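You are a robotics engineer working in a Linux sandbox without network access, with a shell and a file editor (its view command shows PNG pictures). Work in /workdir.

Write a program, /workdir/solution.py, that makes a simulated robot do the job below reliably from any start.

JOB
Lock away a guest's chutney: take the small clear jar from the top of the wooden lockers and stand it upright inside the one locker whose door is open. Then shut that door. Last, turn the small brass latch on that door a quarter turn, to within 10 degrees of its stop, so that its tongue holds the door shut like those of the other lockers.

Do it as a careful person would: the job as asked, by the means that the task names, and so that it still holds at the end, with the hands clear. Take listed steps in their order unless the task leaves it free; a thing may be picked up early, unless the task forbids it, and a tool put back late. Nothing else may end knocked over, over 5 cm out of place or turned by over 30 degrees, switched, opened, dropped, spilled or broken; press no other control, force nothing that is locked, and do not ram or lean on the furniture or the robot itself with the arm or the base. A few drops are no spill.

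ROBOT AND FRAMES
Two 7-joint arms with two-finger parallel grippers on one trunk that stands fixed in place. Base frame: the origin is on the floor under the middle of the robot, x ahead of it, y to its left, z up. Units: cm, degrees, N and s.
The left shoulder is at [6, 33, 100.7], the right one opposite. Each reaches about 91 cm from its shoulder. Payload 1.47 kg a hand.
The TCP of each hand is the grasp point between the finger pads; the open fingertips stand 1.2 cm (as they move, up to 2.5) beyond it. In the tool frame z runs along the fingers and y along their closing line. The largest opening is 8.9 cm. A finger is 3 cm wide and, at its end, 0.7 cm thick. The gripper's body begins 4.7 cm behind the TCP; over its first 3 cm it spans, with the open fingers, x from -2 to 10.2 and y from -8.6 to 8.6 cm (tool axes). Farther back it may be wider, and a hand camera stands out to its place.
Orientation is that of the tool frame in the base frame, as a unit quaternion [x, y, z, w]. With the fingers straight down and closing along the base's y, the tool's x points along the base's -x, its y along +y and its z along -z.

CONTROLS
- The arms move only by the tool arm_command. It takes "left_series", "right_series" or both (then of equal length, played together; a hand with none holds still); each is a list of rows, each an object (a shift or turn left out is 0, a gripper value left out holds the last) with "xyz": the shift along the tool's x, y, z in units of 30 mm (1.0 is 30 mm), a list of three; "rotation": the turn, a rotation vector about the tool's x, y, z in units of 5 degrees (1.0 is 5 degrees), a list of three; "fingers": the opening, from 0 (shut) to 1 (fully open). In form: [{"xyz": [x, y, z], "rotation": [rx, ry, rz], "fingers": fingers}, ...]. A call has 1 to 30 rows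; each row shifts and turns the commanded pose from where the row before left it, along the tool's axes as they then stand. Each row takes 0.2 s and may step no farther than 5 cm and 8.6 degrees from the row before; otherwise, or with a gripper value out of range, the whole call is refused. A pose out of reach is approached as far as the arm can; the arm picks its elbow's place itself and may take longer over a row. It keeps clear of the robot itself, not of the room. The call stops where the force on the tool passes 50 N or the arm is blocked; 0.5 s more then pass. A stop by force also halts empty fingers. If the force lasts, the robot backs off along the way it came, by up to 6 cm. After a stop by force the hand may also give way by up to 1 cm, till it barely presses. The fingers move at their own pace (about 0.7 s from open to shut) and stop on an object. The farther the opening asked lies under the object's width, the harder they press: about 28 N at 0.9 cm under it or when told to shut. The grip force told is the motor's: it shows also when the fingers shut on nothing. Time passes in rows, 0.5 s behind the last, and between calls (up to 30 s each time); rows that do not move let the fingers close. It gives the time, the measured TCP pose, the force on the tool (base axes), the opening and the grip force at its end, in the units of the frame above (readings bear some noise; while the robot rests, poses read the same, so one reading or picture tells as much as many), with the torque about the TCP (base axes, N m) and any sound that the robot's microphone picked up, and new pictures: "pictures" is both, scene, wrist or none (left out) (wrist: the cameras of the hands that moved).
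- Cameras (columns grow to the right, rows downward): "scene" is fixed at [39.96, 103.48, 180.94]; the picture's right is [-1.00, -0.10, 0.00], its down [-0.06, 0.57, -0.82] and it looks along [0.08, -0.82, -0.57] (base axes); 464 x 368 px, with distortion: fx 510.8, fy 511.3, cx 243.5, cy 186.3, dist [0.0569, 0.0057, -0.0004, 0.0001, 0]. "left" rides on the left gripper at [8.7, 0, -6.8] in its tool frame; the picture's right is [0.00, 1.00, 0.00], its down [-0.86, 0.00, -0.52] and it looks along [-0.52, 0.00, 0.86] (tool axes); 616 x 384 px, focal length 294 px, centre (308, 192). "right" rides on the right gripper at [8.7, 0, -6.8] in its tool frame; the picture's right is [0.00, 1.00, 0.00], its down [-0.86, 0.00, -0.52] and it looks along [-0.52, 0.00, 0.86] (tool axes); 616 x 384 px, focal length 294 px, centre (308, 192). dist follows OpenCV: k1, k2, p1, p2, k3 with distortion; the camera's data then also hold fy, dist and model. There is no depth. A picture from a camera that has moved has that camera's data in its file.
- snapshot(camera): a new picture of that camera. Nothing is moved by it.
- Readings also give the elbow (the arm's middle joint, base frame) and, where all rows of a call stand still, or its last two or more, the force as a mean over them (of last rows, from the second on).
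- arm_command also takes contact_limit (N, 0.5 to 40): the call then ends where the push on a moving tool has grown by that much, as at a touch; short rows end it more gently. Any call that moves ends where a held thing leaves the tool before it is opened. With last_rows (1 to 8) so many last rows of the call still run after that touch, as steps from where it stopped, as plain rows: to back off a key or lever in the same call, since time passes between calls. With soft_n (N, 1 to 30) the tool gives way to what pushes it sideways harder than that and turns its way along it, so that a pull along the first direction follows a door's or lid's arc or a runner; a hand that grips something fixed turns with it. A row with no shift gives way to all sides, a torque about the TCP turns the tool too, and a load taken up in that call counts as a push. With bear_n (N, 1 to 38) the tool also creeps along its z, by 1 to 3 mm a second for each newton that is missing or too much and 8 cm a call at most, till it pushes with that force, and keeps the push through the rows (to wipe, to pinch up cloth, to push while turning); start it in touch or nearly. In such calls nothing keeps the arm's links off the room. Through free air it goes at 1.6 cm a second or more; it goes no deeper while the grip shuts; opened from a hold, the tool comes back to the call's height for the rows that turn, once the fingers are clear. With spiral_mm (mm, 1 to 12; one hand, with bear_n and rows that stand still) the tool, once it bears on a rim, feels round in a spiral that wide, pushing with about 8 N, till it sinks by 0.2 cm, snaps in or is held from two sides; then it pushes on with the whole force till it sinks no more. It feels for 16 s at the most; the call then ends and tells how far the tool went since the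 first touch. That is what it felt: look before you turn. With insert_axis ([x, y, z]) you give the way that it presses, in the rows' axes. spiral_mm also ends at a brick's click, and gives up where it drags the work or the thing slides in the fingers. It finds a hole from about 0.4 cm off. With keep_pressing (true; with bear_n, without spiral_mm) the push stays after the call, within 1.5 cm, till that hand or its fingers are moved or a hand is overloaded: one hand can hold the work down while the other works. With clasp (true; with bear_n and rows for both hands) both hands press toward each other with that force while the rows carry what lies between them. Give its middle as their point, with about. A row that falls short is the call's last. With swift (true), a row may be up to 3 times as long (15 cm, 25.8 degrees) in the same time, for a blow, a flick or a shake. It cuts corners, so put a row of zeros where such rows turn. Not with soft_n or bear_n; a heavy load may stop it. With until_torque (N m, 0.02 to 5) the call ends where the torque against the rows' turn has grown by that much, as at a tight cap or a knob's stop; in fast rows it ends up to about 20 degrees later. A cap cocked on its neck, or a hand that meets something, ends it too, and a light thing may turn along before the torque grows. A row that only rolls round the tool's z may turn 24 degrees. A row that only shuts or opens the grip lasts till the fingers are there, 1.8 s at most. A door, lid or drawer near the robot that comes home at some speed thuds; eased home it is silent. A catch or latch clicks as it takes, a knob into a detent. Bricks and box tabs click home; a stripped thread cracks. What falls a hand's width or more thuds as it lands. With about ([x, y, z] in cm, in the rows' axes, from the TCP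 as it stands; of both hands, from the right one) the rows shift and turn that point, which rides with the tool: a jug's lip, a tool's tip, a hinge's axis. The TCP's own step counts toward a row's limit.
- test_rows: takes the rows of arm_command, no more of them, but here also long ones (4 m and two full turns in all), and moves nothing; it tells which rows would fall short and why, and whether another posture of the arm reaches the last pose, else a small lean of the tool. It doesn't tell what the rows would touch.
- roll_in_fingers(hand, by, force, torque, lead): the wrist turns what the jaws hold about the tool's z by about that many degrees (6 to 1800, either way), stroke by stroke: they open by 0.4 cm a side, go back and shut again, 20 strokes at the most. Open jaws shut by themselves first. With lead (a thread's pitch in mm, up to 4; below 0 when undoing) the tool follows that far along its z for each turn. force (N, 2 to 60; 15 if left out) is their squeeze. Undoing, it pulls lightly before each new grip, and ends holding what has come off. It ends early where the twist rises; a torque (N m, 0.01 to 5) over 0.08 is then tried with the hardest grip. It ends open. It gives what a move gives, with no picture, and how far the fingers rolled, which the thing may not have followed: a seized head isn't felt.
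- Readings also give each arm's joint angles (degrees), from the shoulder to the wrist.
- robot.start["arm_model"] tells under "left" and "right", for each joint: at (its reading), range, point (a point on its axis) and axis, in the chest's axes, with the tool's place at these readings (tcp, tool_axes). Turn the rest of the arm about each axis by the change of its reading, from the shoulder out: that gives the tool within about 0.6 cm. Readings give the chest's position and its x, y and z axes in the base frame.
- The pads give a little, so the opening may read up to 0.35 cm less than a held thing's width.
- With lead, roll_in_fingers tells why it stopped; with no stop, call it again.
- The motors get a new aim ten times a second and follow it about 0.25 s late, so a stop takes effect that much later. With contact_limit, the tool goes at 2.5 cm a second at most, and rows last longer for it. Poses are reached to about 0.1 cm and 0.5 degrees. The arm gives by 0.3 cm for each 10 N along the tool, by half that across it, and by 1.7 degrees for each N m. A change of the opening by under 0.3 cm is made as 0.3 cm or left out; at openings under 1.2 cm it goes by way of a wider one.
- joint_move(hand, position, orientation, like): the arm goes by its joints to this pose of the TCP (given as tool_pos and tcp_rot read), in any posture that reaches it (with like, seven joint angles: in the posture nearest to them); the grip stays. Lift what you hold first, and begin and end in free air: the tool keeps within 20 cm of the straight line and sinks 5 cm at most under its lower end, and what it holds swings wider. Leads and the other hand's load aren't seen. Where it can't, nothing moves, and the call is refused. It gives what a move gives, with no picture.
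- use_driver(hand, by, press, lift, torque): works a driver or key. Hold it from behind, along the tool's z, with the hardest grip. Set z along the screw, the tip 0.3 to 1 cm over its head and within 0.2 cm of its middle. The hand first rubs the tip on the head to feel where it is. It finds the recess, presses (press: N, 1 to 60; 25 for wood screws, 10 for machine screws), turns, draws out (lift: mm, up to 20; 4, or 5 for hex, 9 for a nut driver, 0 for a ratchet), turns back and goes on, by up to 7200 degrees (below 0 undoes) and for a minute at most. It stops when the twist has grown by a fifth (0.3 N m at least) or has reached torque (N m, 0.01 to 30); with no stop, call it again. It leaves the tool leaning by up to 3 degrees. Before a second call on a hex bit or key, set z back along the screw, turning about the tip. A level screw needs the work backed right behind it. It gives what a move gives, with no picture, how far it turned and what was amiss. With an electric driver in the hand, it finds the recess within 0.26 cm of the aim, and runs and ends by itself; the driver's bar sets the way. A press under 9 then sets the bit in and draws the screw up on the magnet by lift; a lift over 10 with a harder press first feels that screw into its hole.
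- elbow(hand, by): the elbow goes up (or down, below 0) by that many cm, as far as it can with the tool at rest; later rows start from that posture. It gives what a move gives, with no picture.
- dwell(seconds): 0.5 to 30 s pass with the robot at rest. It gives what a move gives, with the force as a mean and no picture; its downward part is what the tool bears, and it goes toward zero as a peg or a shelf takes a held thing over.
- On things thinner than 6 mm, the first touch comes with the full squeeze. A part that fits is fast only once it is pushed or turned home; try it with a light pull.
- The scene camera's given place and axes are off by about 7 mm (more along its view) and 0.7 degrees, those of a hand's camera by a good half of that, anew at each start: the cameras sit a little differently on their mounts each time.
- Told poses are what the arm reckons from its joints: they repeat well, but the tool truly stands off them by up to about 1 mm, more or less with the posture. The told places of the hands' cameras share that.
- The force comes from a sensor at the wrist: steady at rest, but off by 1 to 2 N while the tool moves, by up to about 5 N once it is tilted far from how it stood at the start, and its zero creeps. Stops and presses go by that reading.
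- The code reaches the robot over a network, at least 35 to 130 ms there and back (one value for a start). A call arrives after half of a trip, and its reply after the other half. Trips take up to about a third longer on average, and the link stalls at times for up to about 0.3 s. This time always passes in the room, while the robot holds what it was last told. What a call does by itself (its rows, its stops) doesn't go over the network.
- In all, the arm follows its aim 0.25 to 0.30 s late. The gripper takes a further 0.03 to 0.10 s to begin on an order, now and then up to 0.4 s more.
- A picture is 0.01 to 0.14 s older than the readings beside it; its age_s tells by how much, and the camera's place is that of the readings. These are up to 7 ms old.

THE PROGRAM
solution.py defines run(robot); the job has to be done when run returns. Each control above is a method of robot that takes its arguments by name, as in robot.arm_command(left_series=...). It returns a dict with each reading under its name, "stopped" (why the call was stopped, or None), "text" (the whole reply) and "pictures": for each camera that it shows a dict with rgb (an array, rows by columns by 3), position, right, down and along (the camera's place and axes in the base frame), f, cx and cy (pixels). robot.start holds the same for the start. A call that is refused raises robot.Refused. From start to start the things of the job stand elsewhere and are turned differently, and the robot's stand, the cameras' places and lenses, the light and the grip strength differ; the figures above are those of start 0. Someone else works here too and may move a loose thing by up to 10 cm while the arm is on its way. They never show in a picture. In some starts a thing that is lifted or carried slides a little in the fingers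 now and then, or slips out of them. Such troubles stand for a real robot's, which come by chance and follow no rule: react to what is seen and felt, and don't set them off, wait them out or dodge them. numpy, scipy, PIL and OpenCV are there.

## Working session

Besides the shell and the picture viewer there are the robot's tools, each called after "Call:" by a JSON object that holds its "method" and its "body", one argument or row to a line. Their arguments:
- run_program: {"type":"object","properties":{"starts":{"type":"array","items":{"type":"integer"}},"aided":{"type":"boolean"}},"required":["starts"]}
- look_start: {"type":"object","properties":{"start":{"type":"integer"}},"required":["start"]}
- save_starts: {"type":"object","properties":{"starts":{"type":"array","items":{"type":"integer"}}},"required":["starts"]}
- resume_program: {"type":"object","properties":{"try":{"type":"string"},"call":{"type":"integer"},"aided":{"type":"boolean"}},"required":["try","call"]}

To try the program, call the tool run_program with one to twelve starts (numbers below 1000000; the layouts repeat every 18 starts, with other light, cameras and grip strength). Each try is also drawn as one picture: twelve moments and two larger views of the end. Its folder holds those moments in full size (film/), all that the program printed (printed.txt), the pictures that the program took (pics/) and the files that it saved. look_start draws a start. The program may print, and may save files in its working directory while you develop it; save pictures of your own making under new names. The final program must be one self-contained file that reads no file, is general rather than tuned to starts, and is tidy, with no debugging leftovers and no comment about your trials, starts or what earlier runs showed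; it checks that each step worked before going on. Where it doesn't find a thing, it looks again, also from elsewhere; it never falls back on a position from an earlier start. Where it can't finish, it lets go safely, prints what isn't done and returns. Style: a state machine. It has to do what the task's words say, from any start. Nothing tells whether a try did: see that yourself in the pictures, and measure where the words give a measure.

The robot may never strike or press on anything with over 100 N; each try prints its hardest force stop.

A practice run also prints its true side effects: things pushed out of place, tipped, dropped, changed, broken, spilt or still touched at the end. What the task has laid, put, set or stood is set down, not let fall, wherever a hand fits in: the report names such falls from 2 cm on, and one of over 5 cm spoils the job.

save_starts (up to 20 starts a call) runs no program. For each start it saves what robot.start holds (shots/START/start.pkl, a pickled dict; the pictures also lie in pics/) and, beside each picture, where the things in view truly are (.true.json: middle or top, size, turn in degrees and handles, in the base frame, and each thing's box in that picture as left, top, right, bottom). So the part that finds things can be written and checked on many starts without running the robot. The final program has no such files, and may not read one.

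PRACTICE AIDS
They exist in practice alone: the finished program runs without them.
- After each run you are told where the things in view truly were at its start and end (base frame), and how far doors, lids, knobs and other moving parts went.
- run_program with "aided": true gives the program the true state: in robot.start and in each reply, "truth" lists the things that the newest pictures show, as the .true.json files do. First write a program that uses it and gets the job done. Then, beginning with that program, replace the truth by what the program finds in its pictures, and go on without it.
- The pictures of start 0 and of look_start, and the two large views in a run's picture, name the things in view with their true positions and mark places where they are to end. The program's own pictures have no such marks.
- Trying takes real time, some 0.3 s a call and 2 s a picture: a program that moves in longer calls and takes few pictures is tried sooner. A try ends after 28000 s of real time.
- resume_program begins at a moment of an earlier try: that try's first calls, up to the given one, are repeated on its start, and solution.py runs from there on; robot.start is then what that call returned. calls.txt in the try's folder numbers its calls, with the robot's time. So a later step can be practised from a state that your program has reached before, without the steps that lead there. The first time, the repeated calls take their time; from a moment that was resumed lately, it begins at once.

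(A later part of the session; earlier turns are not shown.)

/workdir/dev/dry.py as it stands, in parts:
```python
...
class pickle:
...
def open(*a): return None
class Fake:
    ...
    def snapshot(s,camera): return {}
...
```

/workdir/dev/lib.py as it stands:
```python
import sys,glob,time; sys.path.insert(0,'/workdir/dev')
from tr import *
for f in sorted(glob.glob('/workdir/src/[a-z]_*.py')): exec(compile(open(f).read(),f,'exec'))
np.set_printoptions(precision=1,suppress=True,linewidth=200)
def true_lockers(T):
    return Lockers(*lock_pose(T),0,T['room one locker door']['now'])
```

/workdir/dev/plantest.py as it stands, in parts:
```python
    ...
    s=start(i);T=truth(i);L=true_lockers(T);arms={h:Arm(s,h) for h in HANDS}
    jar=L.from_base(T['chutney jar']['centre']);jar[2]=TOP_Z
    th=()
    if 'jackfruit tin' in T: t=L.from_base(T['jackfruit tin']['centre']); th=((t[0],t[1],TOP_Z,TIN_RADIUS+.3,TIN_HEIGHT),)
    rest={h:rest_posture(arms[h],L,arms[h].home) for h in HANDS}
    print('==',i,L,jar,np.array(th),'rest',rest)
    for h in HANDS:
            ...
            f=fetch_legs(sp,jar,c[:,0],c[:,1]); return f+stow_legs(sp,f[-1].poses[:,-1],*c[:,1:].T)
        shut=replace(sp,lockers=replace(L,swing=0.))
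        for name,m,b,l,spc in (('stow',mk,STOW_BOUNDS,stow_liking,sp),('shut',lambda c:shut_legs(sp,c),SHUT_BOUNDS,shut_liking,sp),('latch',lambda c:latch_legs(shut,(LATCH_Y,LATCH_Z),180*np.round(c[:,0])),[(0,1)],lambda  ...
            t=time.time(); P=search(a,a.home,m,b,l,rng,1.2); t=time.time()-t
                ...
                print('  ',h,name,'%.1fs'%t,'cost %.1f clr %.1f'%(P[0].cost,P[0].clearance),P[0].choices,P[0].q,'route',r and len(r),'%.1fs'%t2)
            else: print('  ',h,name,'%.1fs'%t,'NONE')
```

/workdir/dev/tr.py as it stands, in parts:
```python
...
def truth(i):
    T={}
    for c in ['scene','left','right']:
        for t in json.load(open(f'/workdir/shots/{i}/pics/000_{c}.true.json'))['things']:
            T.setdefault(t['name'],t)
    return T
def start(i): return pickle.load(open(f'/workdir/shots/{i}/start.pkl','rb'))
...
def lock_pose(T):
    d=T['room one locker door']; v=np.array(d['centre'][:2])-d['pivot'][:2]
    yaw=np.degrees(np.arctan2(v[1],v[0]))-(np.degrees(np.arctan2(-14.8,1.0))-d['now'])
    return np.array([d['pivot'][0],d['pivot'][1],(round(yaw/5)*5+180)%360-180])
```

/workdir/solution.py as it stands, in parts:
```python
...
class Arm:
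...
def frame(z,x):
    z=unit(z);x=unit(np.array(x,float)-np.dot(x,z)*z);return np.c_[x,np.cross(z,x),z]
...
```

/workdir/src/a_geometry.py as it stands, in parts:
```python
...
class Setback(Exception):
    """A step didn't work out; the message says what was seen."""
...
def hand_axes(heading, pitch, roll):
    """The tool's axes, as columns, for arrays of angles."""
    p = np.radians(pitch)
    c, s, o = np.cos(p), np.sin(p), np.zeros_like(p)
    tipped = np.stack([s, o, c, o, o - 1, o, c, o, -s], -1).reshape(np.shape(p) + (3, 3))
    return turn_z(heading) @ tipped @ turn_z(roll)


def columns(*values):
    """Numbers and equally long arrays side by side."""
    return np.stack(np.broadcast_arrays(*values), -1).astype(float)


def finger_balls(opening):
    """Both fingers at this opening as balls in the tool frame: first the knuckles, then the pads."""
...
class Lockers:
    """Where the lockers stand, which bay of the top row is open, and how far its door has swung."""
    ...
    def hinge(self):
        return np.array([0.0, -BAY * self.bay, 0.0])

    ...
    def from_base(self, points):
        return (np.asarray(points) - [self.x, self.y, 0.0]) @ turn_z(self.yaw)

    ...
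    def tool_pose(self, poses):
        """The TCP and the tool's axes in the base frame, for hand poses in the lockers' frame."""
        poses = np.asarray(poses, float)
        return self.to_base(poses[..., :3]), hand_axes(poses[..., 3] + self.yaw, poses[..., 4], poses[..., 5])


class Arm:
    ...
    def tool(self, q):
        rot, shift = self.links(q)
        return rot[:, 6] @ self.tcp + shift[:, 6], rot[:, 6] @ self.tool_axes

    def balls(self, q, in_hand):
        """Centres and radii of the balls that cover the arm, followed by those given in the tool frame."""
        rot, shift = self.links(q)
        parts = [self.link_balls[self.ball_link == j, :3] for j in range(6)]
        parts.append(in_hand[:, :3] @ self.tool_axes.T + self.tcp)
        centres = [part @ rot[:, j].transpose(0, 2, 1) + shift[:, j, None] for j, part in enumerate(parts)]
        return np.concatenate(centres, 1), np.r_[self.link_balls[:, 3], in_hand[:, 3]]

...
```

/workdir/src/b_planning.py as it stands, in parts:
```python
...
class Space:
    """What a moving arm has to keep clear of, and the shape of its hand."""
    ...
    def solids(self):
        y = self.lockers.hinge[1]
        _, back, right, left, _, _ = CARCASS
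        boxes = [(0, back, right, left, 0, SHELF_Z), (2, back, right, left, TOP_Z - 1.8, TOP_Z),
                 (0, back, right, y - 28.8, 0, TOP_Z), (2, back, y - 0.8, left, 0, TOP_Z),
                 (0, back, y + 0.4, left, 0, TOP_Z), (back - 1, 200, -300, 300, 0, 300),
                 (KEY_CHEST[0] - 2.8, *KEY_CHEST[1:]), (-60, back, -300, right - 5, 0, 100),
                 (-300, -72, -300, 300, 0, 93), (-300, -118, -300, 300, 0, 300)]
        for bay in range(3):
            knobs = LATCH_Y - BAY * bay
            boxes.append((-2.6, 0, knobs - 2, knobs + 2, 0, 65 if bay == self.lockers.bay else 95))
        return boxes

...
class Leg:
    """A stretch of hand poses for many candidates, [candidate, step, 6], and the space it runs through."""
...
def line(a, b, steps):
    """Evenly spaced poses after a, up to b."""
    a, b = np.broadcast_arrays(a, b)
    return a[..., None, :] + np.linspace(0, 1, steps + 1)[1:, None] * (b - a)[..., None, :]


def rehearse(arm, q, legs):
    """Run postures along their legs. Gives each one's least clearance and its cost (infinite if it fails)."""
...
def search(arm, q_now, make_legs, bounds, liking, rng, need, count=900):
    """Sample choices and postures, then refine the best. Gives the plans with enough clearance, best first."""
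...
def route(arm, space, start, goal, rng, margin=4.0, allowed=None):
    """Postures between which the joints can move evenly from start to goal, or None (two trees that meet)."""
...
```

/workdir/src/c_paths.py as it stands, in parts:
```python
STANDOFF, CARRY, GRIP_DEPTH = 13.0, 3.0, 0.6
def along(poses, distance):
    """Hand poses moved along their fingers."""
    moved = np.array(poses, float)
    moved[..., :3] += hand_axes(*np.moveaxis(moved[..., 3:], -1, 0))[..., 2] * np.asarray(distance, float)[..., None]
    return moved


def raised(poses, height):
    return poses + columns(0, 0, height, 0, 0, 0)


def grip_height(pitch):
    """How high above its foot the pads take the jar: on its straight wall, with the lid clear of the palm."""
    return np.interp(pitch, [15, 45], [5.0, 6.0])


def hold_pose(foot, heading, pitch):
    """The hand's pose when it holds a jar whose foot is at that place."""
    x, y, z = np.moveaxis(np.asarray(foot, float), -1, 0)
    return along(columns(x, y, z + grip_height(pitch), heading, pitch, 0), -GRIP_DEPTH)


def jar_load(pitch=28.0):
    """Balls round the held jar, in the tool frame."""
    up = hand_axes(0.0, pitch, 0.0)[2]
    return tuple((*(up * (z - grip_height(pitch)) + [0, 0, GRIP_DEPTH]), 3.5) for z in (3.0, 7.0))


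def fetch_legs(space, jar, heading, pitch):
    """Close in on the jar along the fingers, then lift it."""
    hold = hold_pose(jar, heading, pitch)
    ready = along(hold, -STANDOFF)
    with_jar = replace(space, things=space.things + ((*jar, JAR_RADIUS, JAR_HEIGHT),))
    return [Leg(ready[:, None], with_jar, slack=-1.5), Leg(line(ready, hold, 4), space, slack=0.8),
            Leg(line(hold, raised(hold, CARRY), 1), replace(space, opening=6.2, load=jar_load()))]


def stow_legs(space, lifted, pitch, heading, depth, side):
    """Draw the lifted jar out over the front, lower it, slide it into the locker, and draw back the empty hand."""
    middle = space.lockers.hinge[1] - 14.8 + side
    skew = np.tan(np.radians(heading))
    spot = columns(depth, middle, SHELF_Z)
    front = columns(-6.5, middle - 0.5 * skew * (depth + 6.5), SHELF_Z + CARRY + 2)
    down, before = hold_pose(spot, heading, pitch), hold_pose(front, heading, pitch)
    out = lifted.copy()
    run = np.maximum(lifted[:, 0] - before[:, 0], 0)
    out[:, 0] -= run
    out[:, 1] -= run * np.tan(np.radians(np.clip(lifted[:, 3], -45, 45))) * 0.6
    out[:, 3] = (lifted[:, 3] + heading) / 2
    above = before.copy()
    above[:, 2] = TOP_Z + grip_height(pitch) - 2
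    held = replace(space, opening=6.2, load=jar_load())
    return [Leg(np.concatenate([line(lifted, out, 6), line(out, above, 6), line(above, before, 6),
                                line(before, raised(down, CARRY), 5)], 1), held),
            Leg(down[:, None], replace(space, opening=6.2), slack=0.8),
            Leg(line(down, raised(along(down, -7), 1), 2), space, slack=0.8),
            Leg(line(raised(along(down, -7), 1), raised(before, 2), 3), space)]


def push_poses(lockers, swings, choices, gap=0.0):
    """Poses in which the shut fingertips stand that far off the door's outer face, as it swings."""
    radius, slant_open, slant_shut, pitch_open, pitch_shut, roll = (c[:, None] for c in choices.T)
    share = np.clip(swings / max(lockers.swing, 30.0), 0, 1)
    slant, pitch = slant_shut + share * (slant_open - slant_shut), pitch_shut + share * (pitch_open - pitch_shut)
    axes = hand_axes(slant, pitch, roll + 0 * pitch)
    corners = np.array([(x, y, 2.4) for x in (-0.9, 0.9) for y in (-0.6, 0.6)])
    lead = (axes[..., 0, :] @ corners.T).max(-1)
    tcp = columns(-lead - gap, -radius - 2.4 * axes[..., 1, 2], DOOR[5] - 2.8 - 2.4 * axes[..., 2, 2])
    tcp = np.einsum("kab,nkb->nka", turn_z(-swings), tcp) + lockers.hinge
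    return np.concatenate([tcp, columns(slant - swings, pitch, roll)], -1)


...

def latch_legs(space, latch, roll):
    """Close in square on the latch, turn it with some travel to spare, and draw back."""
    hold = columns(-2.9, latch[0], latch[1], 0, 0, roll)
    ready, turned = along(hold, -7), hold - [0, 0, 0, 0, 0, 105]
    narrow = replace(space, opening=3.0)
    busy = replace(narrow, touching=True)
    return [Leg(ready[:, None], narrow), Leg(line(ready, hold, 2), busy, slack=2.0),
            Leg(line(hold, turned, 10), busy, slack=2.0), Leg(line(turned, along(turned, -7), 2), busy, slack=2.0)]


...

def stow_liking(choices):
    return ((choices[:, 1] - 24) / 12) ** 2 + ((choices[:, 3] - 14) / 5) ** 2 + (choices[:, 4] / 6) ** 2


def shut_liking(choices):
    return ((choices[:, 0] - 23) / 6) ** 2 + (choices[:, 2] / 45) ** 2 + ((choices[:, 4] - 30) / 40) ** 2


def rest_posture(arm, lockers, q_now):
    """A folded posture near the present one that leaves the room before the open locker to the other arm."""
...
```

```bash
cd /workdir; python3 - <<'E'
import re
p='src/b_planning.py'; s=open(p).read()
s=s.replace("(0, back, y + 0.4, left, 0, TOP_Z), (back - 1, 200, -300, 300, 0, 300),","(back - 1, back, right, left, 0, TOP_Z), (back + 0.4, 200, -300, 300, 0, 300),")
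s=s.replace("(-300, -72, -300, 300, 0, 93)","(-300, -72, -300, 300, 0, 90)")
s=s.replace("""        for bay in range(3):
            knobs = LATCH_Y - BAY * bay
""","""        if self.lockers.bay:
            boxes.append((0, back, y + 0.4, left, 0, TOP_Z))
        for bay in range(3):
            knobs = LATCH_Y - BAY * bay
""")
open(p,'w').write(s)
p='src/c_paths.py'; s=open(p).read()
a=s.index('def fetch_legs'); b=s.index('def push_poses')
s=s[:a]+'''def fetch_legs(space, jar, heading, pitch):
    """Close in on the jar along the fingers, then lift it."""
    hold = hold_pose(jar, heading, pitch)
    ready = along(hold, -STANDOFF)
    with_jar = replace(space, things=space.things + ((*jar, JAR_RADIUS, JAR_HEIGHT),))
    return [Leg(ready[:, None], with_jar, slack=-1.5), Leg(line(ready, hold, 4), space, slack=0.8),
            Leg(line(hold, raised(hold, CARRY), 1), replace(space, opening=6.2), slack=0.8)]


def stow_legs(space, lifted, pitch, heading, depth, side, rise, drift):
    """Draw the lifted jar out over the front, lower it, slide it into the locker, and draw back the empty hand."""
    middle = space.lockers.hinge[1] - 14.8 + side
    skew = np.tan(np.radians(heading))
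    spot = columns(depth, middle, SHELF_Z)
    front = columns(-6.5, middle - 0.5 * skew * (depth + 6.5), SHELF_Z + CARRY + 2)
    down, before = hold_pose(spot, heading, pitch), hold_pose(front, heading, pitch)
    facing = np.radians(lifted[:, 3])
    free = lifted + columns(-3 * np.cos(facing), -3 * np.sin(facing), rise, 0, 0, 0)
    run = np.maximum(free[:, 0] - before[:, 0], 0)
    out = free + columns(-run, run * drift, 0, (heading - lifted[:, 3]) / 2, 0, 0)
    above = before.copy()
    above[:, 2] = TOP_Z + grip_height(pitch) - 2
    loose = raised(along(down, -7), 1)
    held = replace(space, opening=6.2, load=jar_load())
    return [Leg(line(lifted, free, 3), held, slack=1.0),
            Leg(np.concatenate([line(free, out, 6), line(out, above, 6), line(above, before, 6),
                                line(before, raised(down, CARRY), 5)], 1), held),
            Leg(down[:, None], replace(space, opening=6.2), slack=0.8),
            Leg(line(down, loose, 2), space, slack=0.8), Leg(line(loose, raised(before, 2), 3), space)]


'''+s[b:]
a=s.index('def latch_legs'); b=s.index('def stow_liking')
s=s[:a]+'''def latch_poses(latch, turns, tilt, flipped, gap=0.0):
    """Poses of a hand that holds the latch's wing as it is turned, the fingertips that far short of their place.

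    The hand may be tilted in the plane of the wing, so the pads stay flat on it.
    """
    upright = hand_axes(0 * tilt, tilt, 180.0 * np.round(flipped))
    axes = Rotation.from_euler("x", -np.asarray(turns, float), degrees=True).as_matrix() @ upright[:, None]
    lean = np.radians(np.abs(tilt))[:, None]
    tips = columns(-0.5 - 0.6 * np.sin(lean) - gap, latch[0], latch[1])
    tcp = tips - 2.45 * axes[..., 2] + (0.6 * axes[..., 2] * [0, 1, 1]) / np.cos(lean)[..., None]
    heading, pitch = np.degrees(np.arctan2(axes[..., 1, 2], axes[..., 0, 2])), np.degrees(np.arcsin(-axes[..., 2, 2]))
    rolled = np.swapaxes(hand_axes(heading, pitch, 0 * pitch), -1, -2) @ axes
    roll = np.degrees(np.unwrap(np.arctan2(rolled[..., 1, 0], rolled[..., 0, 0])))
    return np.concatenate([tcp, columns(heading, pitch, roll)], -1)


def latch_legs(space, latch, choices):
    """Close in on the latch, turn it with some travel to spare, and draw back."""
    tilt, flipped, standoff = choices.T
    arc = latch_poses(latch, np.linspace(0, 102, 11), tilt, flipped)
    ready = along(arc[:, 0], -standoff)
    narrow = replace(space, opening=3.0)
    busy = replace(narrow, touching=True)
    return [Leg(ready[:, None], narrow), Leg(line(ready, arc[:, 0], 2), busy, slack=1.0),
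            Leg(arc[:, 1:], busy, slack=1.0), Leg(line(arc[:, -2], along(arc[:, -2], -standoff), 2), busy, slack=1.0)]


STOW_BOUNDS = [(-75, 75), (14, 46), (-35, 35), (10.0, 15.5), (-4, 4), (0, 12), (-1, 1)]
SHUT_BOUNDS = [(16, 26), (-60, 60), (-45, 45), (10, 80), (10, 65), (-180, 180)]
LATCH_BOUNDS = [(-30, 30), (0, 1), (3.5, 7)]


def latch_liking(choices):
    return np.abs(choices[:, 0]) / 2 + np.round(choices[:, 1]) + (7 - choices[:, 2]) / 2


'''+s[b:]
s=s.replace("+ (choices[:, 4] / 6) ** 2\n","+ (choices[:, 4] / 6) ** 2 + choices[:, 5] / 6\n")
open(p,'w').write(s)
p='dev/plantest.py'; s=open(p).read()
s=s.replace("lambda c:latch_legs(shut,(LATCH_Y,LATCH_Z),180*np.round(c[:,0])),[(0,1)],lambda c:np.round(c[:,0])","lambda c:latch_legs(shut,(LATCH_Y,LATCH_Z),c),LATCH_BOUNDS,latch_liking")
s=s.replace("print('==',i,L,jar,np.array(th),'rest',rest)","print('==',i,lock_pose(T),jar,np.array(th)[...,:2],'rest',[r[0] for r in rest.values()])").replace("else: print('  ',h,name,'%.1fs'%t,'NONE')","")
open(p,'w').write(s)
E
(OMP_NUM_THREADS=1 python3 dev/plantest.py 0 1 6 8 17 16 > /tmp/a.txt 2>&1 &  OMP_NUM_THREADS=1 python3 dev/plantest.py 7 9 12 15 4 10 >/tmp/b.txt 2>&1; wait); cat /tmp/a.txt /tmp/b.txt | sed 's/np.float64//g'
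```

```text
== 0 [ 81.5   7.6 -45. ] [ 14.2 -31.5 105.6] [] rest [(-40.0), (-70.0)]
   left stow 2.3s cost 6.5 clr 2.4 [-10.1  26.    0.9  10.4  -1.1   2.7   0. ] [ 56.1  19.  -19.2  88.   63.6  20.4 -64.1] route 2 0.0s
   left shut 1.2s cost 4.4 clr 3.4 [ 24.8  39.2 -11.1  20.7  11.9  68.1] [ 117.3  -70.8  -95.9   72.4   -0.9   82.8 -154.8] route 2 0.0s
   left latch 1.5s cost 6.1 clr 3.3 [0.2 0.4 7. ] [ -2.2  54.   39.1 127.6 -19.2 -73.7 -27. ] route 3 0.0s
   right stow 2.3s cost 5.9 clr 2.6 [-18.5  30.3   0.1  13.   -1.8   2.3   0.2] [-108.8  -44.2  115.3   60.1  -19.7   86.6   81.5] route 4 0.1s
   right latch 1.7s cost 4.8 clr 3.2 [0.1 0.1 7. ] [ 46.6  41.7  12.2  98.2 -86.9 103.1 140.4] route 4 0.1s
== 1 [57.2 18.   0. ] [ 22.6 -24.7 105.6] [[11.2 -9. ]] rest [(-90.0), (-50.0)]
   left stow 2.2s cost 6.6 clr 2.6 [-0.2 29.6 14.6 11.5  1.2  2.4 -0.4] [ 42.2  22.   -3.6  77.9 -54.2  40.9  69.2] route 2 0.0s
   left shut 1.9s cost 4.5 clr 3.4 [21.5 -0.4 -6.1 43.6 10.5 -1.2] [ 44.9 -59.8 -45.8 144.8   6.   69.5 -73.5] route 2 0.0s
   left latch 1.3s cost 6.1 clr 3.2 [0.2 0.4 6.9] [ 82.8  55.1 -15.8 103.1  79.3 -72.  -19.3] route 3 0.1s
   right stow 2.4s cost 7.2 clr 2.5 [ 1.4 29.4  9.2 11.3  1.1  7.1 -0.1] [ 56.2   6.7 -32.8 101.3 -49.5  22.9  61.7] route 2 0.0s
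   right shut 1.0s cost 10.0 clr 1.9 [  25.5   36.3    0.1   80.    10.  -132.2] [ 67.7  36.4   4.2  45.  -11.5 103.5 -14.4] route 2 0.0s
   right latch 1.5s cost 6.2 clr 3.2 [-0.  1.  7.] [  64.3    6.3  -11.2  153.3 -124.8   77.   -16. ] route 3 0.0s
== 6 [52.2 13.   0. ] [ 23.8 -22.1 105.6] [[10.7 -9. ]] rest [(-50.0), (-40.0)]
   left stow 1.8s cost 8.3 clr 2.3 [ 7.2 23.9  6.  12.8 -1.6  4.5 -0.1] [ 53.6  24.   -6.8  77.8 -65.8  52.5  86.4] route 3 0.0s
   left shut 1.7s cost 5.6 clr 3.3 [ 20.  -19.  -24.4  37.5  41.9 -50.2] [  5.  -28.7 -16.  138.2  40.1  92.7 -68. ] route 2 0.0s
   left latch 1.2s cost 6.7 clr 3.2 [-0.1  0.6  6.7] [  23.6   49.1   58.9  119.8 -129.1  112.   -44.3] route 3 0.1s
   right stow 2.0s cost 7.9 clr 2.4 [ 6.8 29.8 -5.1 12.1 -2.9  4.6 -0.1] [ 47.6  -4.3 -25.7 112.8 -51.8  18.   56.4] route 2 0.0s
   right shut 1.2s cost 8.0 clr 2.4 [  20.6   35.8   21.2   64.8   12.4 -120.6] [ 87.7  35.6 -23.4  51.6  -9.5 106.3  -6.2] route 2 0.0s
   right latch 1.4s cost 6.5 clr 3.2 [0.1 1.  6.8] [  69.    -4.3  -13.4  166.5 -123.3   80.8  -15.3] route 3 0.0s
== 8 [52.2 53.   0. ] [  8.5 -14.6 105.6] [] rest [(-110.0), (10.0)]
   left stow 3.0s cost 8.3 clr 2.6 [36.2 30.4 32.7 12.3  4.   1.8 -0.6] [ 46.5  -4.1 -13.8 106.5 116.9 -65.8 -89.3] route 2 0.0s
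   left shut 1.8s cost 4.4 clr 3.4 [ 22.8  -0.3 -31.5  19.9  26.2 129.3] [-40.4  33.9 -42.4  82.1  38.4 141.7  66.2] route 2 0.0s
   left latch 1.0s cost 15.4 clr 3.2 [-0.4  0.9  5.3] [ 141.    50.8  -92.4  173.5 -141.    48.1   32.4] route 6 0.1s
   right latch 1.2s cost 10.6 clr 2.6 [-3.1  0.3  4.7] [  34.2   75.1   64.8   88.9 -155.   115.1  115.1] route 3 0.5s
== 17 [57.2 18.   0. ] [ 24.   -7.2 105.6] [[14.6 -2.6]] rest [(-90.0), (-50.0)]
   left shut 1.6s cost 4.1 clr 3.9 [ 26.    1.8   0.7  26.   31.5 180. ] [  60.   -43.9  -75.2  135.7 -155.5  -63.4 -104. ] route 2 0.0s
   left latch 1.2s cost 6.1 clr 3.3 [-0.3  0.5  7. ] [ 89.3  57.3 -23.5 103.4  83.4 -67.3 -17.8] route 3 0.1s
   right shut 1.0s cost 11.0 clr 1.9 [  25.7   38.8   -5.5   80.    15.6 -127.8] [ 43.8  48.2  69.9  44.1 -55.2 114.2   2.6] route 2 0.0s
   right latch 1.3s cost 6.3 clr 3.2 [0.2 0.8 7. ] [  51.7    5.9    1.3  153.5 -125.2   77.7  -16.8] route 3 0.0s
== 16 [57.2 18.   0. ] [ 16.8 -18.2 105.6] [[11.3 -9. ]] rest [(-80.0), (-50.0)]
   left stow 1.8s cost 10.1 clr 1.6 [33.4 24.2 19.1 14.   3.9  1.1 -0.4] [ 59.2  41.8 -13.3  49.8 -57.   82.8  87.7] route 2 0.0s
   left shut 1.7s cost 4.1 clr 3.5 [ 20.5 -17.4 -11.5  40.9  28.6 -37. ] [ 62.9 -53.1 -59.9 131.5   5.3  78.9 -50.8] route 2 0.0s
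   left latch 1.2s cost 6.1 clr 3.2 [0.  0.6 7. ] [  84.2   27.3  -19.3  123.  -106.2   71.2  -26.6] route 3 0.0s
   right stow 2.1s cost 7.3 clr 2.3 [50.  22.8  9.1 13.   2.5  1.3 -1. ] [ 36.    1.7 -21.2 107.8  78.4  33.1 -90.8] route 2 0.0s
   right shut 0.8s cost 11.1 clr 2.0 [ 21.3  51.3   1.2  74.   12.1 -95.4] [ 60.3  42.8  25.2  37.8 -32.9 106.6  10.2] route 2 0.0s
   right latch 1.1s cost 6.2 clr 3.2 [0.  0.2 7. ] [ 80.7  43.5 -23.9 144.5  60.9 -78.2  12.4] route 4 0.1s
== 7 [ 77.9  -3.  -45. ] [ 17.3 -33.2 105.6] [] rest [(-40.0), (-50.0)]
   left shut 1.5s cost 4.0 clr 4.0 [  22.1   21.2   10.1   15.7   16.5 -128. ] [  7.2  63.  -52.   47.3 107.7 132.7  14.9] route 3 0.0s
   left latch 1.4s cost 5.5 clr 3.3 [0.2 0.1 7. ] [ 37.7  49.1  11.6 116.7   0.3 -75.1  -8.8] route 4 0.0s
   right stow 2.4s cost 5.6 clr 2.5 [-18.7  27.    4.1  12.   -0.1   2.4  -0.2] [-27.1  17.1  66.5  92.3 -76.5  98.8 104.8] route 4 0.1s
   right latch 1.3s cost 5.0 clr 3.2 [-0.2  0.1  7. ] [-73.9 -46.6 118.7 125.4 -60.   61.6 141. ] route 4 0.0s
== 9 [57.2 53.   0. ] [ 12.9 -31.7 105.6] [[ 7.3 -9. ]] rest [(-110.0), (10.0)]
   left stow 2.7s cost 6.1 clr 2.9 [-37.9  38.    8.8  12.8   0.3   2.3  -0.1] [ 22.1 -12.4 -23.2 111.5  39.1  43.8 -60.3] route 2 0.0s
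   left shut 1.9s cost 2.5 clr 3.9 [ 22.6   4.6 -14.3  10.3  23.3 -25.1] [  66.6  -53.9 -114.2   86.9   18.5  115.7  -90. ] route 2 0.0s
   left latch 1.2s cost 9.6 clr 3.3 [-3.9  0.4  5.5] [ 117.6   34.3  -83.4  167.4 -145.9   67.7 -156.5] route 3 0.1s
   right latch 1.3s cost 7.2 clr 3.2 [-0.1  0.4  6.6] [  37.8   65.4   53.8   85.5 -139.8  104.1  121.1] route 4 0.3s
== 12 [ 53.  -57.2 -90. ] [ 21.4 -33.2 105.6] [[ 14.6 -22.6]] rest [(10.0), (-50.0)]
   right shut 1.8s cost 8.4 clr 2.4 [  22.8   14.4   13.3   69.1   36.8 -158.1] [  8.8  34.3 -11.3  48.3  -1.2 117.5   0.5] route 3 0.0s
   right latch 1.5s cost 6.7 clr 3.2 [0.1 0.2 7. ] [ 51.1  41.4 -18.7 154.2 124.6 -71.8   4.4] route 3 0.2s
== 15 [52.2 58.   0. ] [ 17.4 -36.5 105.6] [] rest [(-110.0), (0.0)]
   left stow 2.3s cost 8.4 clr 2.9 [-61.2  41.6  12.3  13.1   3.    7.4   1. ] [ 44.9  31.4 -88.2  79.4  80.8 102.2 -90. ] route 2 0.0s
   left shut 1.5s cost 3.6 clr 3.6 [22.3 -5.8 -2.  32.3 38.6 -9.6] [  71.7  -51.6 -108.2   70.    -1.   126.6 -110.3] route 2 0.0s
   left latch 1.0s cost 18.6 clr 2.9 [-15.2   0.4   5.1] [ 101.8   52.7  -51.1  171.2 -121.7   85.5 -136.4] route 3 0.0s
   right latch 1.0s cost 21.4 clr 2.1 [-19.2   0.6   4.7] [  54.5   81.1   43.5   62.  -155.3  110.1  -59.7] route None 2.7s
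== 4 [57.2 18.   0. ] [  8.9 -30.6 105.6] [[ 14.6 -21.1]] rest [(-90.0), (-50.0)]
   left stow 2.5s cost 6.8 clr 2.5 [ 6.4 29.4 18.7 10.5  1.9  2.2  0.9] [ 79.6  19.7 -27.7  81.4 -51.7  58.2  81.9] route 2 0.0s
   left shut 1.7s cost 3.2 clr 3.7 [ 20.5 -17.3  -1.8  23.2  29.4 -23.5] [ -14.7   -7.7  -11.3  128.7   47.8  105.9 -111.3] route 3 0.0s
   left latch 1.4s cost 6.1 clr 3.3 [0.3 0.  7. ] [ 81.2  54.5 -13.6 103.3  78.4 -73.3 -19.7] route 5 0.1s
   right stow 2.6s cost 6.2 clr 2.8 [-1.2 36.   7.1 12.5  0.2  2.8 -0.8] [-38.2 -38.2  53.8 123.6  20.7  28.9  11.6] route 2 0.0s
   right shut 1.0s cost 11.1 clr 2.0 [ 23.   54.9  -7.6  73.1  13.3 -92.8] [ 64.   35.7  15.3  48.6 -25.5 100.7  10.3] route 2 0.0s
   right latch 1.1s cost 5.2 clr 3.2 [0.  0.4 7. ] [ -11.8   13.3   64.1  154.6 -129.8   86.8  157.5] route 3 0.1s
== 10 [57.2 18.   0. ] [ 20.  -22.8 105.6] [[14.6 -6.4]] rest [(-90.0), (-50.0)]
   left stow 2.1s cost 6.8 clr 2.8 [-0.7 35.3 20.3 10.7  3.2  2.5  0.2] [ 75.4  22.7 -47.3  81.8 -21.5  37.6  48.6] route 2 0.0s
   left shut 1.7s cost 4.5 clr 3.7 [  22.    13.7   10.    24.8   35.9 -159.6] [  54.9  -47.9  -72.   138.7 -155.1  -53.7 -118.6] route 2 0.0s
   left latch 1.5s cost 6.0 clr 3.2 [0.  0.3 7. ] [ 89.7  57.  -23.9 103.7  83.7 -66.7 -18. ] route 3 0.0s
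   right stow 2.2s cost 6.4 clr 2.8 [27.7 35.  10.7 11.6  1.7  3.2 -0.5] [  1.5   1.7  19.  105.1  17.   19.3 -20.7] route 2 0.0s
   right shut 1.0s cost 11.1 clr 1.9 [  24.8   46.8    8.7   79.8   28.9 -112.5] [ 62.5  34.1  13.7  49.8 -17.4 100.4  -2.8] route 2 0.0s
   right latch 1.2s cost 6.4 clr 3.2 [-0.1  0.6  6.9] [  47.2    6.4    5.7  153.4 -125.5   78.5  -16.8] route 3 0.0s
```

```bash
cd /workdir; python3 - <<'E'
p='src/c_paths.py'; s=open(p).read()
a=s.index('def grip_height'); b=s.index('def stow_legs')
s=s[:a]+'''def grip_height(pitch):
    """How high above its foot the pads take the jar: on its straight wall, with the lid clear of the palm."""
    return np.interp(pitch, [15, 45, 90], [5.2, 6.3, 6.2])


def hold_pose(foot, heading, pitch, roll=0.0):
    """The hand's pose when it holds a jar whose foot is at that place."""
    x, y, z = np.moveaxis(np.asarray(foot, float), -1, 0)
    return along(columns(x, y, z + grip_height(pitch), heading, pitch, roll), -GRIP_DEPTH)


def jar_load(pitch=28.0):
    """Balls round the held jar, in the tool frame."""
    up = hand_axes(0.0, pitch, 0.0)[2]
    return tuple((*(up * (z - grip_height(pitch)) + [0, 0, GRIP_DEPTH]), 3.5) for z in (3.0, 7.0))


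def fetch_legs(space, jar, heading, pitch, roll=0.0):
    """Close in on the jar along the fingers, then lift it."""
    hold = hold_pose(jar, heading, pitch, roll)
    ready = along(hold, -STANDOFF)
    with_jar = replace(space, things=space.things + ((*jar, JAR_RADIUS, JAR_HEIGHT),))
    return [Leg(ready[:, None], with_jar, slack=-1.5), Leg(line(ready, hold, 4), space, slack=0.6),
            Leg(line(hold, raised(hold, CARRY), 1), replace(space, opening=6.2), slack=0.6)]


def shift_legs(space, lifted, pitch, roll, spot_x, spot_y, rise):
    """Carry the lifted jar to another spot on top of the lockers, and draw back the empty hand."""
    down = hold_pose(columns(spot_x, spot_y, TOP_Z), lifted[:, 3], pitch, roll)
    away = raised(lifted, rise) - [1.5, 0, 0, 0, 0, 0]
    over = raised(down, CARRY + rise)
    held = replace(space, opening=6.2, load=jar_load(90.0))
    return [Leg(line(lifted, away, 3), held, slack=1.2), Leg(line(away, over, 6), held, slack=0.6),
            Leg(line(over, down, 4), replace(space, opening=6.2), slack=0.6),
            Leg(line(down, along(down, -STANDOFF), 3), space)]


'''+s[b:]
s=s.replace("SHUT_BOUNDS =","SHIFT_BOUNDS = [(-90, 90), (45, 90), (0, 1), (9, 13), (-38, -6), (0, 12)]\nSHUT_BOUNDS =").replace("[(-75, 75), (14, 46),","[(-75, 75), (14, 48),")
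s=s.replace("def shut_liking",'''def shift_liking(choices, things):
    """Spots with room for the open hand on both sides are best."""
    room = np.min([np.abs(choices[:, 4] - y) for y in (KEY_CHEST[3] - 4, *(thing[1] for thing in things))], 0)
    return np.maximum(0, 17 - room) ** 2 / 3 + choices[:, 5] / 6


def shut_liking''')
open(p,'w').write(s)
p='dev/plantest.py'; s=open(p).read()
s=s.replace("        shut=replace","""        def mk2(c):
            roll=180*np.round(c[:,2]); f=fetch_legs(sp,jar,c[:,0],c[:,1],roll); return f+shift_legs(sp,f[-1].poses[:,-1],c[:,1],roll,*c[:,3:].T)
        shut=replace""").replace("(('stow',mk,STOW_BOUNDS,stow_liking,sp),","(('stow',mk,STOW_BOUNDS,stow_liking,sp),('shift',mk2,SHIFT_BOUNDS,lambda c:shift_liking(c,th),sp),")
open(p,'w').write(s)
E
(OMP_NUM_THREADS=1 python3 dev/plantest.py 17 16 > /tmp/a.txt 2>&1 &  OMP_NUM_THREADS=1 python3 dev/plantest.py 12 4 >/tmp/b.txt 2>&1; wait); cat /tmp/a.txt /tmp/b.txt | sed 's/np.float64//g' | grep -v 'shut\|latch'
cat > src/e_body.py <<'E'
class Body:
    """The robot's controls, with its latest readings."""

    def __init__(self, robot):
        self.robot, self.reading = robot, robot.start
        self.arms = {hand: Arm(robot.start, hand) for hand in HANDS}

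    def call(self, control, **arguments):
        self.reading = getattr(self.robot, control)(**arguments)
        return self.reading

    def joints(self, hand):
        return np.array(self.reading[f"{hand}_joint angles"], float)

    def pose(self, hand):
        return np.array(self.reading[f"{hand}_tool_pos"], float), Rotation.from_quat(self.reading[f"{hand}_tcp_rot"]).as_matrix()

    def opening(self, hand):
        return float(self.reading[f"{hand}_opening"])

    def shape(self, hand, q=None):
        """Centres and radii of the balls that cover an arm."""
        q = self.joints(hand) if q is None else q
        centres, radii = self.arms[hand].balls(q[None], np.vstack([PALM, finger_balls(self.opening(hand))]))
        return centres[0], radii

    def feel(self, hand):
        """The force on the resting tool."""
        reply = self.call("dwell", seconds=0.5)
        return np.array(reply.get(f"{hand}_mean force", reply[f"{hand}_contact_force"]), float)

    def grip(self, hand, opening):
        self.call("arm_command", **{f"{hand}_series": [{"fingers": min(1.0, opening / 8.9)}] + [{}] * 3})

    def slide(self, hand, positions, axes, step=2.0, **options):
        """Move the tool in straight lines through poses. Gives why it was stopped, or None."""
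        at, facing = self.pose(hand)
        rows = []
        for position, new in zip(np.reshape(positions, (-1, 3)), np.reshape(axes, (-1, 3, 3))):
            turn = Rotation.from_matrix(facing.T @ new).as_rotvec()
            count = max(1, int(np.ceil(max(np.linalg.norm(position - at) / step, np.degrees(np.linalg.norm(turn)) / (2.5 * step)))))
            for k in range(count):
                now = facing @ Rotation.from_rotvec(turn * k / count).as_matrix()
                rows.append({"xyz": ((position - at) @ now / count / 3).tolist(), "rotation": (np.degrees(turn) / count / 5).tolist()})
            at, facing = position, new
        for k in range(0, len(rows), 30):
            stopped = self.call("arm_command", **{f"{hand}_series": rows[k:k + 30]}, **options)["stopped"]
            if stopped:
                return stopped
        return None

    def move(self, hand, positions, axes, step=2.0):
        """Slide through free air, and check that the tool got there."""
        stopped = self.slide(hand, positions, axes, step)
        missed = np.linalg.norm(self.pose(hand)[0] - np.reshape(positions, (-1, 3))[-1])
        if stopped or missed > 1.0:
            raise Setback(f"the {hand} hand ended {missed:.1f} cm short ({stopped or 'out of reach'})")

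    def travel(self, hand, postures):
        """Follow a route in joint moves so short that the arm keeps to it."""
        arm = self.arms[hand]
        for a, b in zip(postures, postures[1:]):
            for q in line(a, b, 1 + int(np.abs(b - a).max() / 28)):
                position, axes = (part[0] for part in arm.tool(q[None]))
                try:
                    stopped = self.call("joint_move", hand=hand, position=position.tolist(), like=q.tolist(),
                                        orientation=Rotation.from_matrix(axes).as_quat().tolist())["stopped"]
                except self.robot.Refused:
                    stopped = self.slide(hand, *arm.tool(line(self.joints(hand), q, 4)), step=3.0)
                if stopped or np.abs(self.joints(hand) - q).max() > 25:
                    raise Setback(f"the {hand} arm didn't keep to its route ({stopped or 'another posture'})")


E
cat > dev/aided1.py <<'E'
import pickle
class Logged:
    def __init__(s,robot): s._r=robot; s.start=robot.start; s.Refused=robot.Refused; s.log=[('start',{},robot.start)]; s.truth={t['name']:t for t in robot.start.get('truth',[])}
    def __getattr__(s,name):
        def f(**k):
            try: r=getattr(s._r,name)(**k)
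            except s.Refused as e: print('REFUSED',name,e,np.round(k.get('like',0))); raise
            s.log.append((name,k,r))
            for t in r.get('truth',[]): s.truth[t['name']]=t
            for key in r:
                if 'sound' in key or 'heard' in key: print('SOUND',key,r[key])
            if r.get('stopped'): print('STOPPED',name,r['stopped'])
            return r
        return f
def run(robot):
    np.set_printoptions(precision=2,suppress=True,linewidth=200)
    rb=Logged(robot)
    try: go(rb)
    finally: pickle.dump(rb.log,open('log.pkl','wb'))
def go(rb):
    b=Body(rb); rng=np.random.default_rng(0); T=rb.truth
    d=T['room one locker door']; v=np.array(d['centre'][:2])-d['pivot'][:2]
    yaw=np.degrees(np.arctan2(v[1],v[0]))-(np.degrees(np.arctan2(-14.8,1.0))-d['now'])
    L=Lockers(d['pivot'][0],d['pivot'][1],(round(yaw/5)*5+180)%360-180,0,d['now'])
    def where(n): p=L.from_base(T[n]['centre']); p[2]=TOP_Z; return p
    def things(): return ((*where('jackfruit tin'),TIN_RADIUS+.3,TIN_HEIGHT),) if 'jackfruit tin' in T else ()
    def snap(h): return rb.snapshot(camera=h)
    def other(h): return HANDS[h=='left']
    def prepare(make,bounds,liking,extra=(),opening=8.9):
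        plans=[];rest={h:rest_posture(b.arms[h],L,b.joints(h)) for h in HANDS}
        for h in HANDS:
            sp=Space(L,things(),b.shape(other(h),rest[other(h)]))
            plans+=[(p,sp) for p in search(b.arms[h],b.joints(h),lambda c:make(sp,c),bounds,liking,rng,1.2)[:3]]
        p,sp=min(plans,key=lambda x:x[0].cost); h=p.arm.hand;o=other(h)
        print('plan',h,p.choices,p.q,p.cost,p.clearance)
        b.travel(o,route(b.arms[o],Space(L,things()+extra,b.shape(h)),b.joints(o),rest[o],rng))
        b.grip(h,opening)
        b.travel(h,route(p.arm,replace(sp,things=sp.things+extra,opening=opening),b.joints(h),p.q,rng))
        legs=make(sp,p.choices[None]); print('got',b.joints(h),rehearse(p.arm,b.joints(h)[None],legs))
        return h,p,sp,legs
    def mv(h,poses,step=2.0):
        b.move(h,*L.tool_pose(poses),step); print('  err',b.pose(h)[0]-L.tool_pose(poses)[0].reshape(-1,3)[-1],b.joints(h),b.opening(h),b.reading[h+'_contact_force'],b.reading['time'])
    def mk(sp,c):
        f=fetch_legs(sp,where('chutney jar'),c[:,0],c[:,1]); return f+stow_legs(sp,f[-1].poses[:,-1],*c[:,1:].T)
    h,p,sp,legs=prepare(mk,STOW_BOUNDS,stow_liking,((*where('chutney jar'),JAR_RADIUS,JAR_HEIGHT),))
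    for k in range(4):
        snap(h); print('jar',where('chutney jar')); legs=mk(sp,p.choices[None])
        mv(h,legs[1].poses[0,k])
    snap(h); f0=b.feel(h)
    b.grip(h,0); print(b.reading['text']); snap(h)
    mv(h,legs[2].poses[0]); print('weight',b.feel(h)-f0); snap(h); snap('scene')
    mv(h,legs[3].poses[0]); mv(h,legs[4].poses[0,:12]); snap(h);  mv(h,legs[4].poses[0,12:18]); snap(h); mv(h,legs[4].poses[0,18:]); snap(h)
    f1=b.feel(h); print(b.slide(h,*L.tool_pose(raised(legs[5].poses[0,0],-1.5)),step=0.2,contact_limit=3.0)); print(b.reading['text'])
    print('down',L.from_base(b.pose(h)[0])-legs[5].poses[0,0,:3],b.feel(h)-f1)
    b.grip(h,8.9); snap(h); mv(h,legs[6].poses[0]); snap(h); mv(h,legs[7].poses[0]); snap(h); snap('scene')
    h,p,sp,legs=prepare(shut_legs,SHUT_BOUNDS,shut_liking,(),0)
    snap(h); mv(h,legs[1].poses[0])
    for k in range(0,14,2):
        mv(h,legs[2].poses[0,k:k+2],1.0); snap('scene'); print('door',T['room one locker door']['now'],legs[2].swings[k+1])
    print(b.slide(h,*L.tool_pose(push_poses(L,np.array([0.]),p.choices[None],-1.0)[0]),step=0.25,contact_limit=6.0)); print(b.reading['text'])
    print('shut',L.from_base(b.pose(h)[0])-legs[2].poses[0,-1,:3]); snap(h);print('door',T['room one locker door']['now'])
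    mv(h,legs[3].poses[0]); snap(h); snap('scene'); print('door',T['room one locker door']['now'])
    L=replace(L,swing=0.)
    h,p,sp,legs=prepare(lambda sp,c:latch_legs(sp,(LATCH_Y,LATCH_Z),c),LATCH_BOUNDS,latch_liking,(),3.0)
    snap(h); mv(h,legs[1].poses[0,0],1.0); snap(h); mv(h,legs[1].poses[0,1],0.5); snap(h)
    b.grip(h,0); print(b.reading['text']); snap(h)
    for t in range(10,101,10):
        st=b.slide(h,*L.tool_pose(latch_poses((LATCH_Y,LATCH_Z),[t],p.choices[:1],p.choices[1:2])[0]),step=1.0,until_torque=0.35)
        print(t,st,b.reading[h+'_contact_force'],b.reading[h+'_torque'],b.opening(h)); snap(h); print(T['room one locker latch']['now'],T['room one locker door']['now'])
        if st: break
    b.grip(h,3.0); pos,R=b.pose(h); b.move(h,pos-R[:,2]*5,R); snap(h); snap('scene')
E
cat src/*.py dev/aided1.py > solution.py
```

```text
== 17 [57.2 18.   0. ] [ 24.   -7.2 105.6] [[14.6 -2.6]] rest [(-90.0), (-50.0)]
== 16 [57.2 18.   0. ] [ 16.8 -18.2 105.6] [[11.3 -9. ]] rest [(-80.0), (-50.0)]
   left stow 1.8s cost 11.0 clr 1.4 [32.4 26.4 15.2 11.2  0.   0.5  0.1] [ 74.1  46.6 -49.2  51.5 -27.9  73.8  77.8] route 2 0.0s
   right stow 2.5s cost 8.3 clr 2.2 [52.  27.  15.  10.6  1.2  5.5  0.2] [-23.2   4.1  38.8 103.2  63.3  34.7 -79.6] route 2 0.0s
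   right shift 1.2s cost 8.1 clr 2.2 [ 52.3  50.9   0.2  12.  -24.7   0.5] [ 18.4  21.   -3.9  62.1  26.1  66.2 -41.2] route 2 0.0s
== 12 [ 53.  -57.2 -90. ] [ 21.4 -33.2 105.6] [[ 14.6 -22.6]] rest [(10.0), (-50.0)]
   right shift 1.5s cost 12.2 clr 1.3 [-21.   53.    0.1  12.9  -6.   12. ] [-70.6 -27.1  14.6 110.9 -23.9  73.9  57.1] route 3 0.0s
== 4 [57.2 18.   0. ] [  8.9 -30.6 105.6] [[ 14.6 -21.1]] rest [(-90.0), (-50.0)]
   left stow 2.5s cost 6.9 clr 2.7 [-3.8 33.2 24.9 10.5  2.9  0.8  1. ] [ 66.2  10.3 -15.4  89.7 -51.1  49.   72.2] route 2 0.0s
   left shift 1.0s cost 10.3 clr 2.1 [-18.9  45.    0.2  11.6  -6.    9.4] [ 72.3  10.7 -31.8  84.3 -15.8  45.8  31. ] route 2 0.0s
   right stow 2.8s cost 6.1 clr 2.7 [10.1 33.9  0.9 10.7 -1.2  0.7  0.7] [ 18.6 -24.1   2.4 130.3 -25.2  19.9  30.7] route 2 0.0s
   right shift 1.2s cost 11.2 clr 3.2 [  0.5  45.7   0.7  10.2 -34.1   1.5] [   8.2  -14.5   16.8  109.1  -19.    45.3 -145.9] route 2 0.0s
```

Call:
{"method": "run_program", "body": {
  "starts": [1],
  "aided": true
}}

```text
start 1: the program ran to its end; ended at 133 s after 120 calls; force stops 0; side effects: none; picture: runs/007_start1/film.png
truly, at the start (base frame, cm): chutney jar middle [79.8, -6.7, 110.5], turned 20.0 degrees; room one locker top [71.8, 3.0, 73.6], turned 0.0 degrees; room one locker door middle [42.5, 15.7, 88.8], turned to 85.0 degrees (shut 0.0, open 95.0); room one locker latch middle [30.5, 15.3, 92.3], turned to 90.0 degrees (shut 0.0, open 90.0); jackfruit tin middle [68.4, 9.0, 111.1], turned 0.0 degrees; room two locker door middle [58.2, -26.8, 88.8], turned to 0.0 degrees (shut 0.0, open 95.0); room five drawer middle [74.1, -35.7, 123.0], slid to 0.0 (shut 0.0, open 8.9); room three drawer middle [74.1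, -35.7, 131.7], slid to 0.0 (shut 0.0, open 8.9); room seven drawer middle [74.1, -35.7, 114.3], slid to 0.0 (shut 0.0, open 8.9)
truly, at the end (base frame, cm): room one locker door middle [58.2, 3.2, 88.8], turned to -0.0 degrees (shut 0.0, open 95.0); room one locker latch middle [57.6, -9.1, 92.6], turned to 0.1 degrees (shut 0.0, open 90.0); room two locker door middle [58.2, -26.8, 88.8], turned to 0.0 degrees (shut 0.0, open 95.0); room two locker latch middle [57.6, -39.1, 92.6], turned to 0.0 degrees (shut 0.0, open 90.0); jackfruit tin middle [68.4, 9.0, 111.1], turned 0.0 degrees; room four locker latch middle [57.6, -9.1, 60.6], turned to 0.0 degrees (shut 0.0, open 90.0); room four locker door middle [58.2, 3.2, 56.8], turned to 0.0 degrees (shut 0.0, open 95.0); room five locker door middle [58.2, -26.8, 56.8], turned to 0.0 degrees (shut 0.0, open 95.0); room seven drawer middle [74.1, -35.7, 114.3], slid to 0.0 (shut 0.0, open 8.9); room five locker latch middle [57.6, -39.1, 60.6], turned to 0.0 degrees (shut 0.0, open 90.0)
truly, parts that move: room one locker door turns from 0 (shut) to 95 (open) degrees: 85 at the start, -0 to 85 on the way, -0 at the end; room one locker latch turns from 0 (shut) to 90 (open) degrees: 90 at the start, -0 to 90 on the way, 0.1 at the end; room two locker door turns from 0 (shut) to 95 (open) degrees: 0 at the start, 0 to 0 on the way, 0 at the end; room five drawer slides from 0 (shut) to 89 (open) mm: 0 at the start, 0 to 0 on the way, 0 at the end; room three drawer slides from 0 (shut) to 89 (open) mm: 0 at the start, 0 to 0 on the way, 0 at the end; room seven drawer slides from 0 (shut) to 89 (open) mm: 0 at the start, 0 to 0 on the way, 0 at the end; room one drawer slides from 0 (shut) to 89 (open) mm: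 0 at the start, 0 to 0 on the way, 0 at the end; room two locker latch turns from 0 (shut) to 90 (open) degrees: 0 at the start, 0 to 0 on the way, 0 at the end
01, 0.02, 100.7]
chest axes: [[1.0, 0.0, 0.0], [0.0, 1.0, -0.0001], [0.0, 0.0001, 1.0]]
stopped in row 9 (left hand): the force on the tool changed by as much as was asked; the commanded pose now lies on the row's line, as far along as the tool got
shut [-0.31  0.1  -0.06]
door -0.0
  err [0.02 0.02 0.04] [-34.3 -51.   66.7 135.6  67.3  29.9   7.8] 0.0 [-0.3, 1.7, -0.9] 93.0
door -0.0
plan right [-0.    0.26  6.98] [ -20.64   18.99   72.27  155.18 -132.64   91.27  154.16] 5.343405889911523 3.2478862762451173
got [ -19.    18.    70.9  154.9 -131.7   90.5  154.5] (array([3.25]), array([3.32]))
  err [-0.07  0.03  0.04] [ -19.1   20.7   65.5  151.  -138.3   88.3  153.1] 3.04 [-1.0, 0.3, 0.5] 111.8
  err [ 0.   -0.01 -0.08] [ -18.5   24.4   60.5  146.1 -143.5   86.1  150.4] 3.04 [-0.3, 0.2, 0.3] 114.0
time: 115.8
left_tool_pos: [19.23, 55.98, 140.58]
left_tcp_rot: [0.817, 0.55, 0.157, -0.076]
left_contact_force: [0.5, 0.2, -0.6]
left_mean force: [0.52, 0.1, -0.65]
left_torque: [-0.01, 0.05, 0.02]
left_opening: 0.0
left_grasp_force: 22.8
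left_joint angles: [-61.3, -20.4, 0.5, 60.6, 0.5, 119.7, 7.5]
left_elbow: [3.5, 28.39, 130.0]
right_tool_pos: [54.23, -8.86, 92.5]
right_tcp_rot: [0.707, 0.003, 0.707, 0.0]
right_contact_force: [-1.3, -0.8, 0.0]
right_mean force: [-1.1, -0.62, 0.32]
right_torque: [-0.03, -0.03, -0.01]
right_opening: 0.67
right_grasp_force: 27.2
right_joint angles: [-18.5, 24.4, 60.5, 146.2, -143.4, 86.1, 150.4]
right_elbow: [21.1, -33.19, 126.29]
right joints allow a turn about the tool's z of: [60.0, -330.0]
chest position: [-0.01, 0.01, 100.7]
chest axes: [[1.0, 0.0, 0.0], [0.0, 1.0, 0.0], [0.0, 0.0, 1.0]]
10 None [-0.8, -2.2, -2.8] [0.02, 0.22, -0.04] 0.67
80.2 -0.0
20 None [-0.6, -2.4, -7.1] [0.01, 0.17, -0.01] 0.67
70.0 0.1
30 None [-3.3, -4.5, -6.6] [0.02, 0.22, 0.0] 0.67
59.9 -0.0
40 None [-0.1, -3.4, -9.1] [0.02, 0.27, -0.1] 0.67
50.3 -0.0
50 None [-1.7, -5.2, -8.3] [0.02, 0.27, -0.12] 0.67
40.0 -0.0
60 None [-1.7, -6.1, -9.5] [0.01, 0.3, -0.12] 0.67
30.1 -0.0
70 None [-0.6, -6.9, -9.4] [0.02, 0.34, -0.06] 0.67
20.0 0.0
80 None [-2.1, -8.7, -8.4] [0.0, 0.32, -0.08] 0.67
10.4 -0.0
90 None [-2.7, -10.0, -8.1] [0.19, 0.26, -0.29] 0.71
-0.0 -0.0
STOPPED arm_command stopped in row 2 (right hand): the torque grew by the amount asked; the commanded pose is now the measured one
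100 stopped in row 2 (right hand): the torque grew by the amount asked; the commanded pose is now the measured one [-1.0, -2.0, 0.3] [0.13, 0.17, -0.08] 0.71
-0.0 -0.0
```

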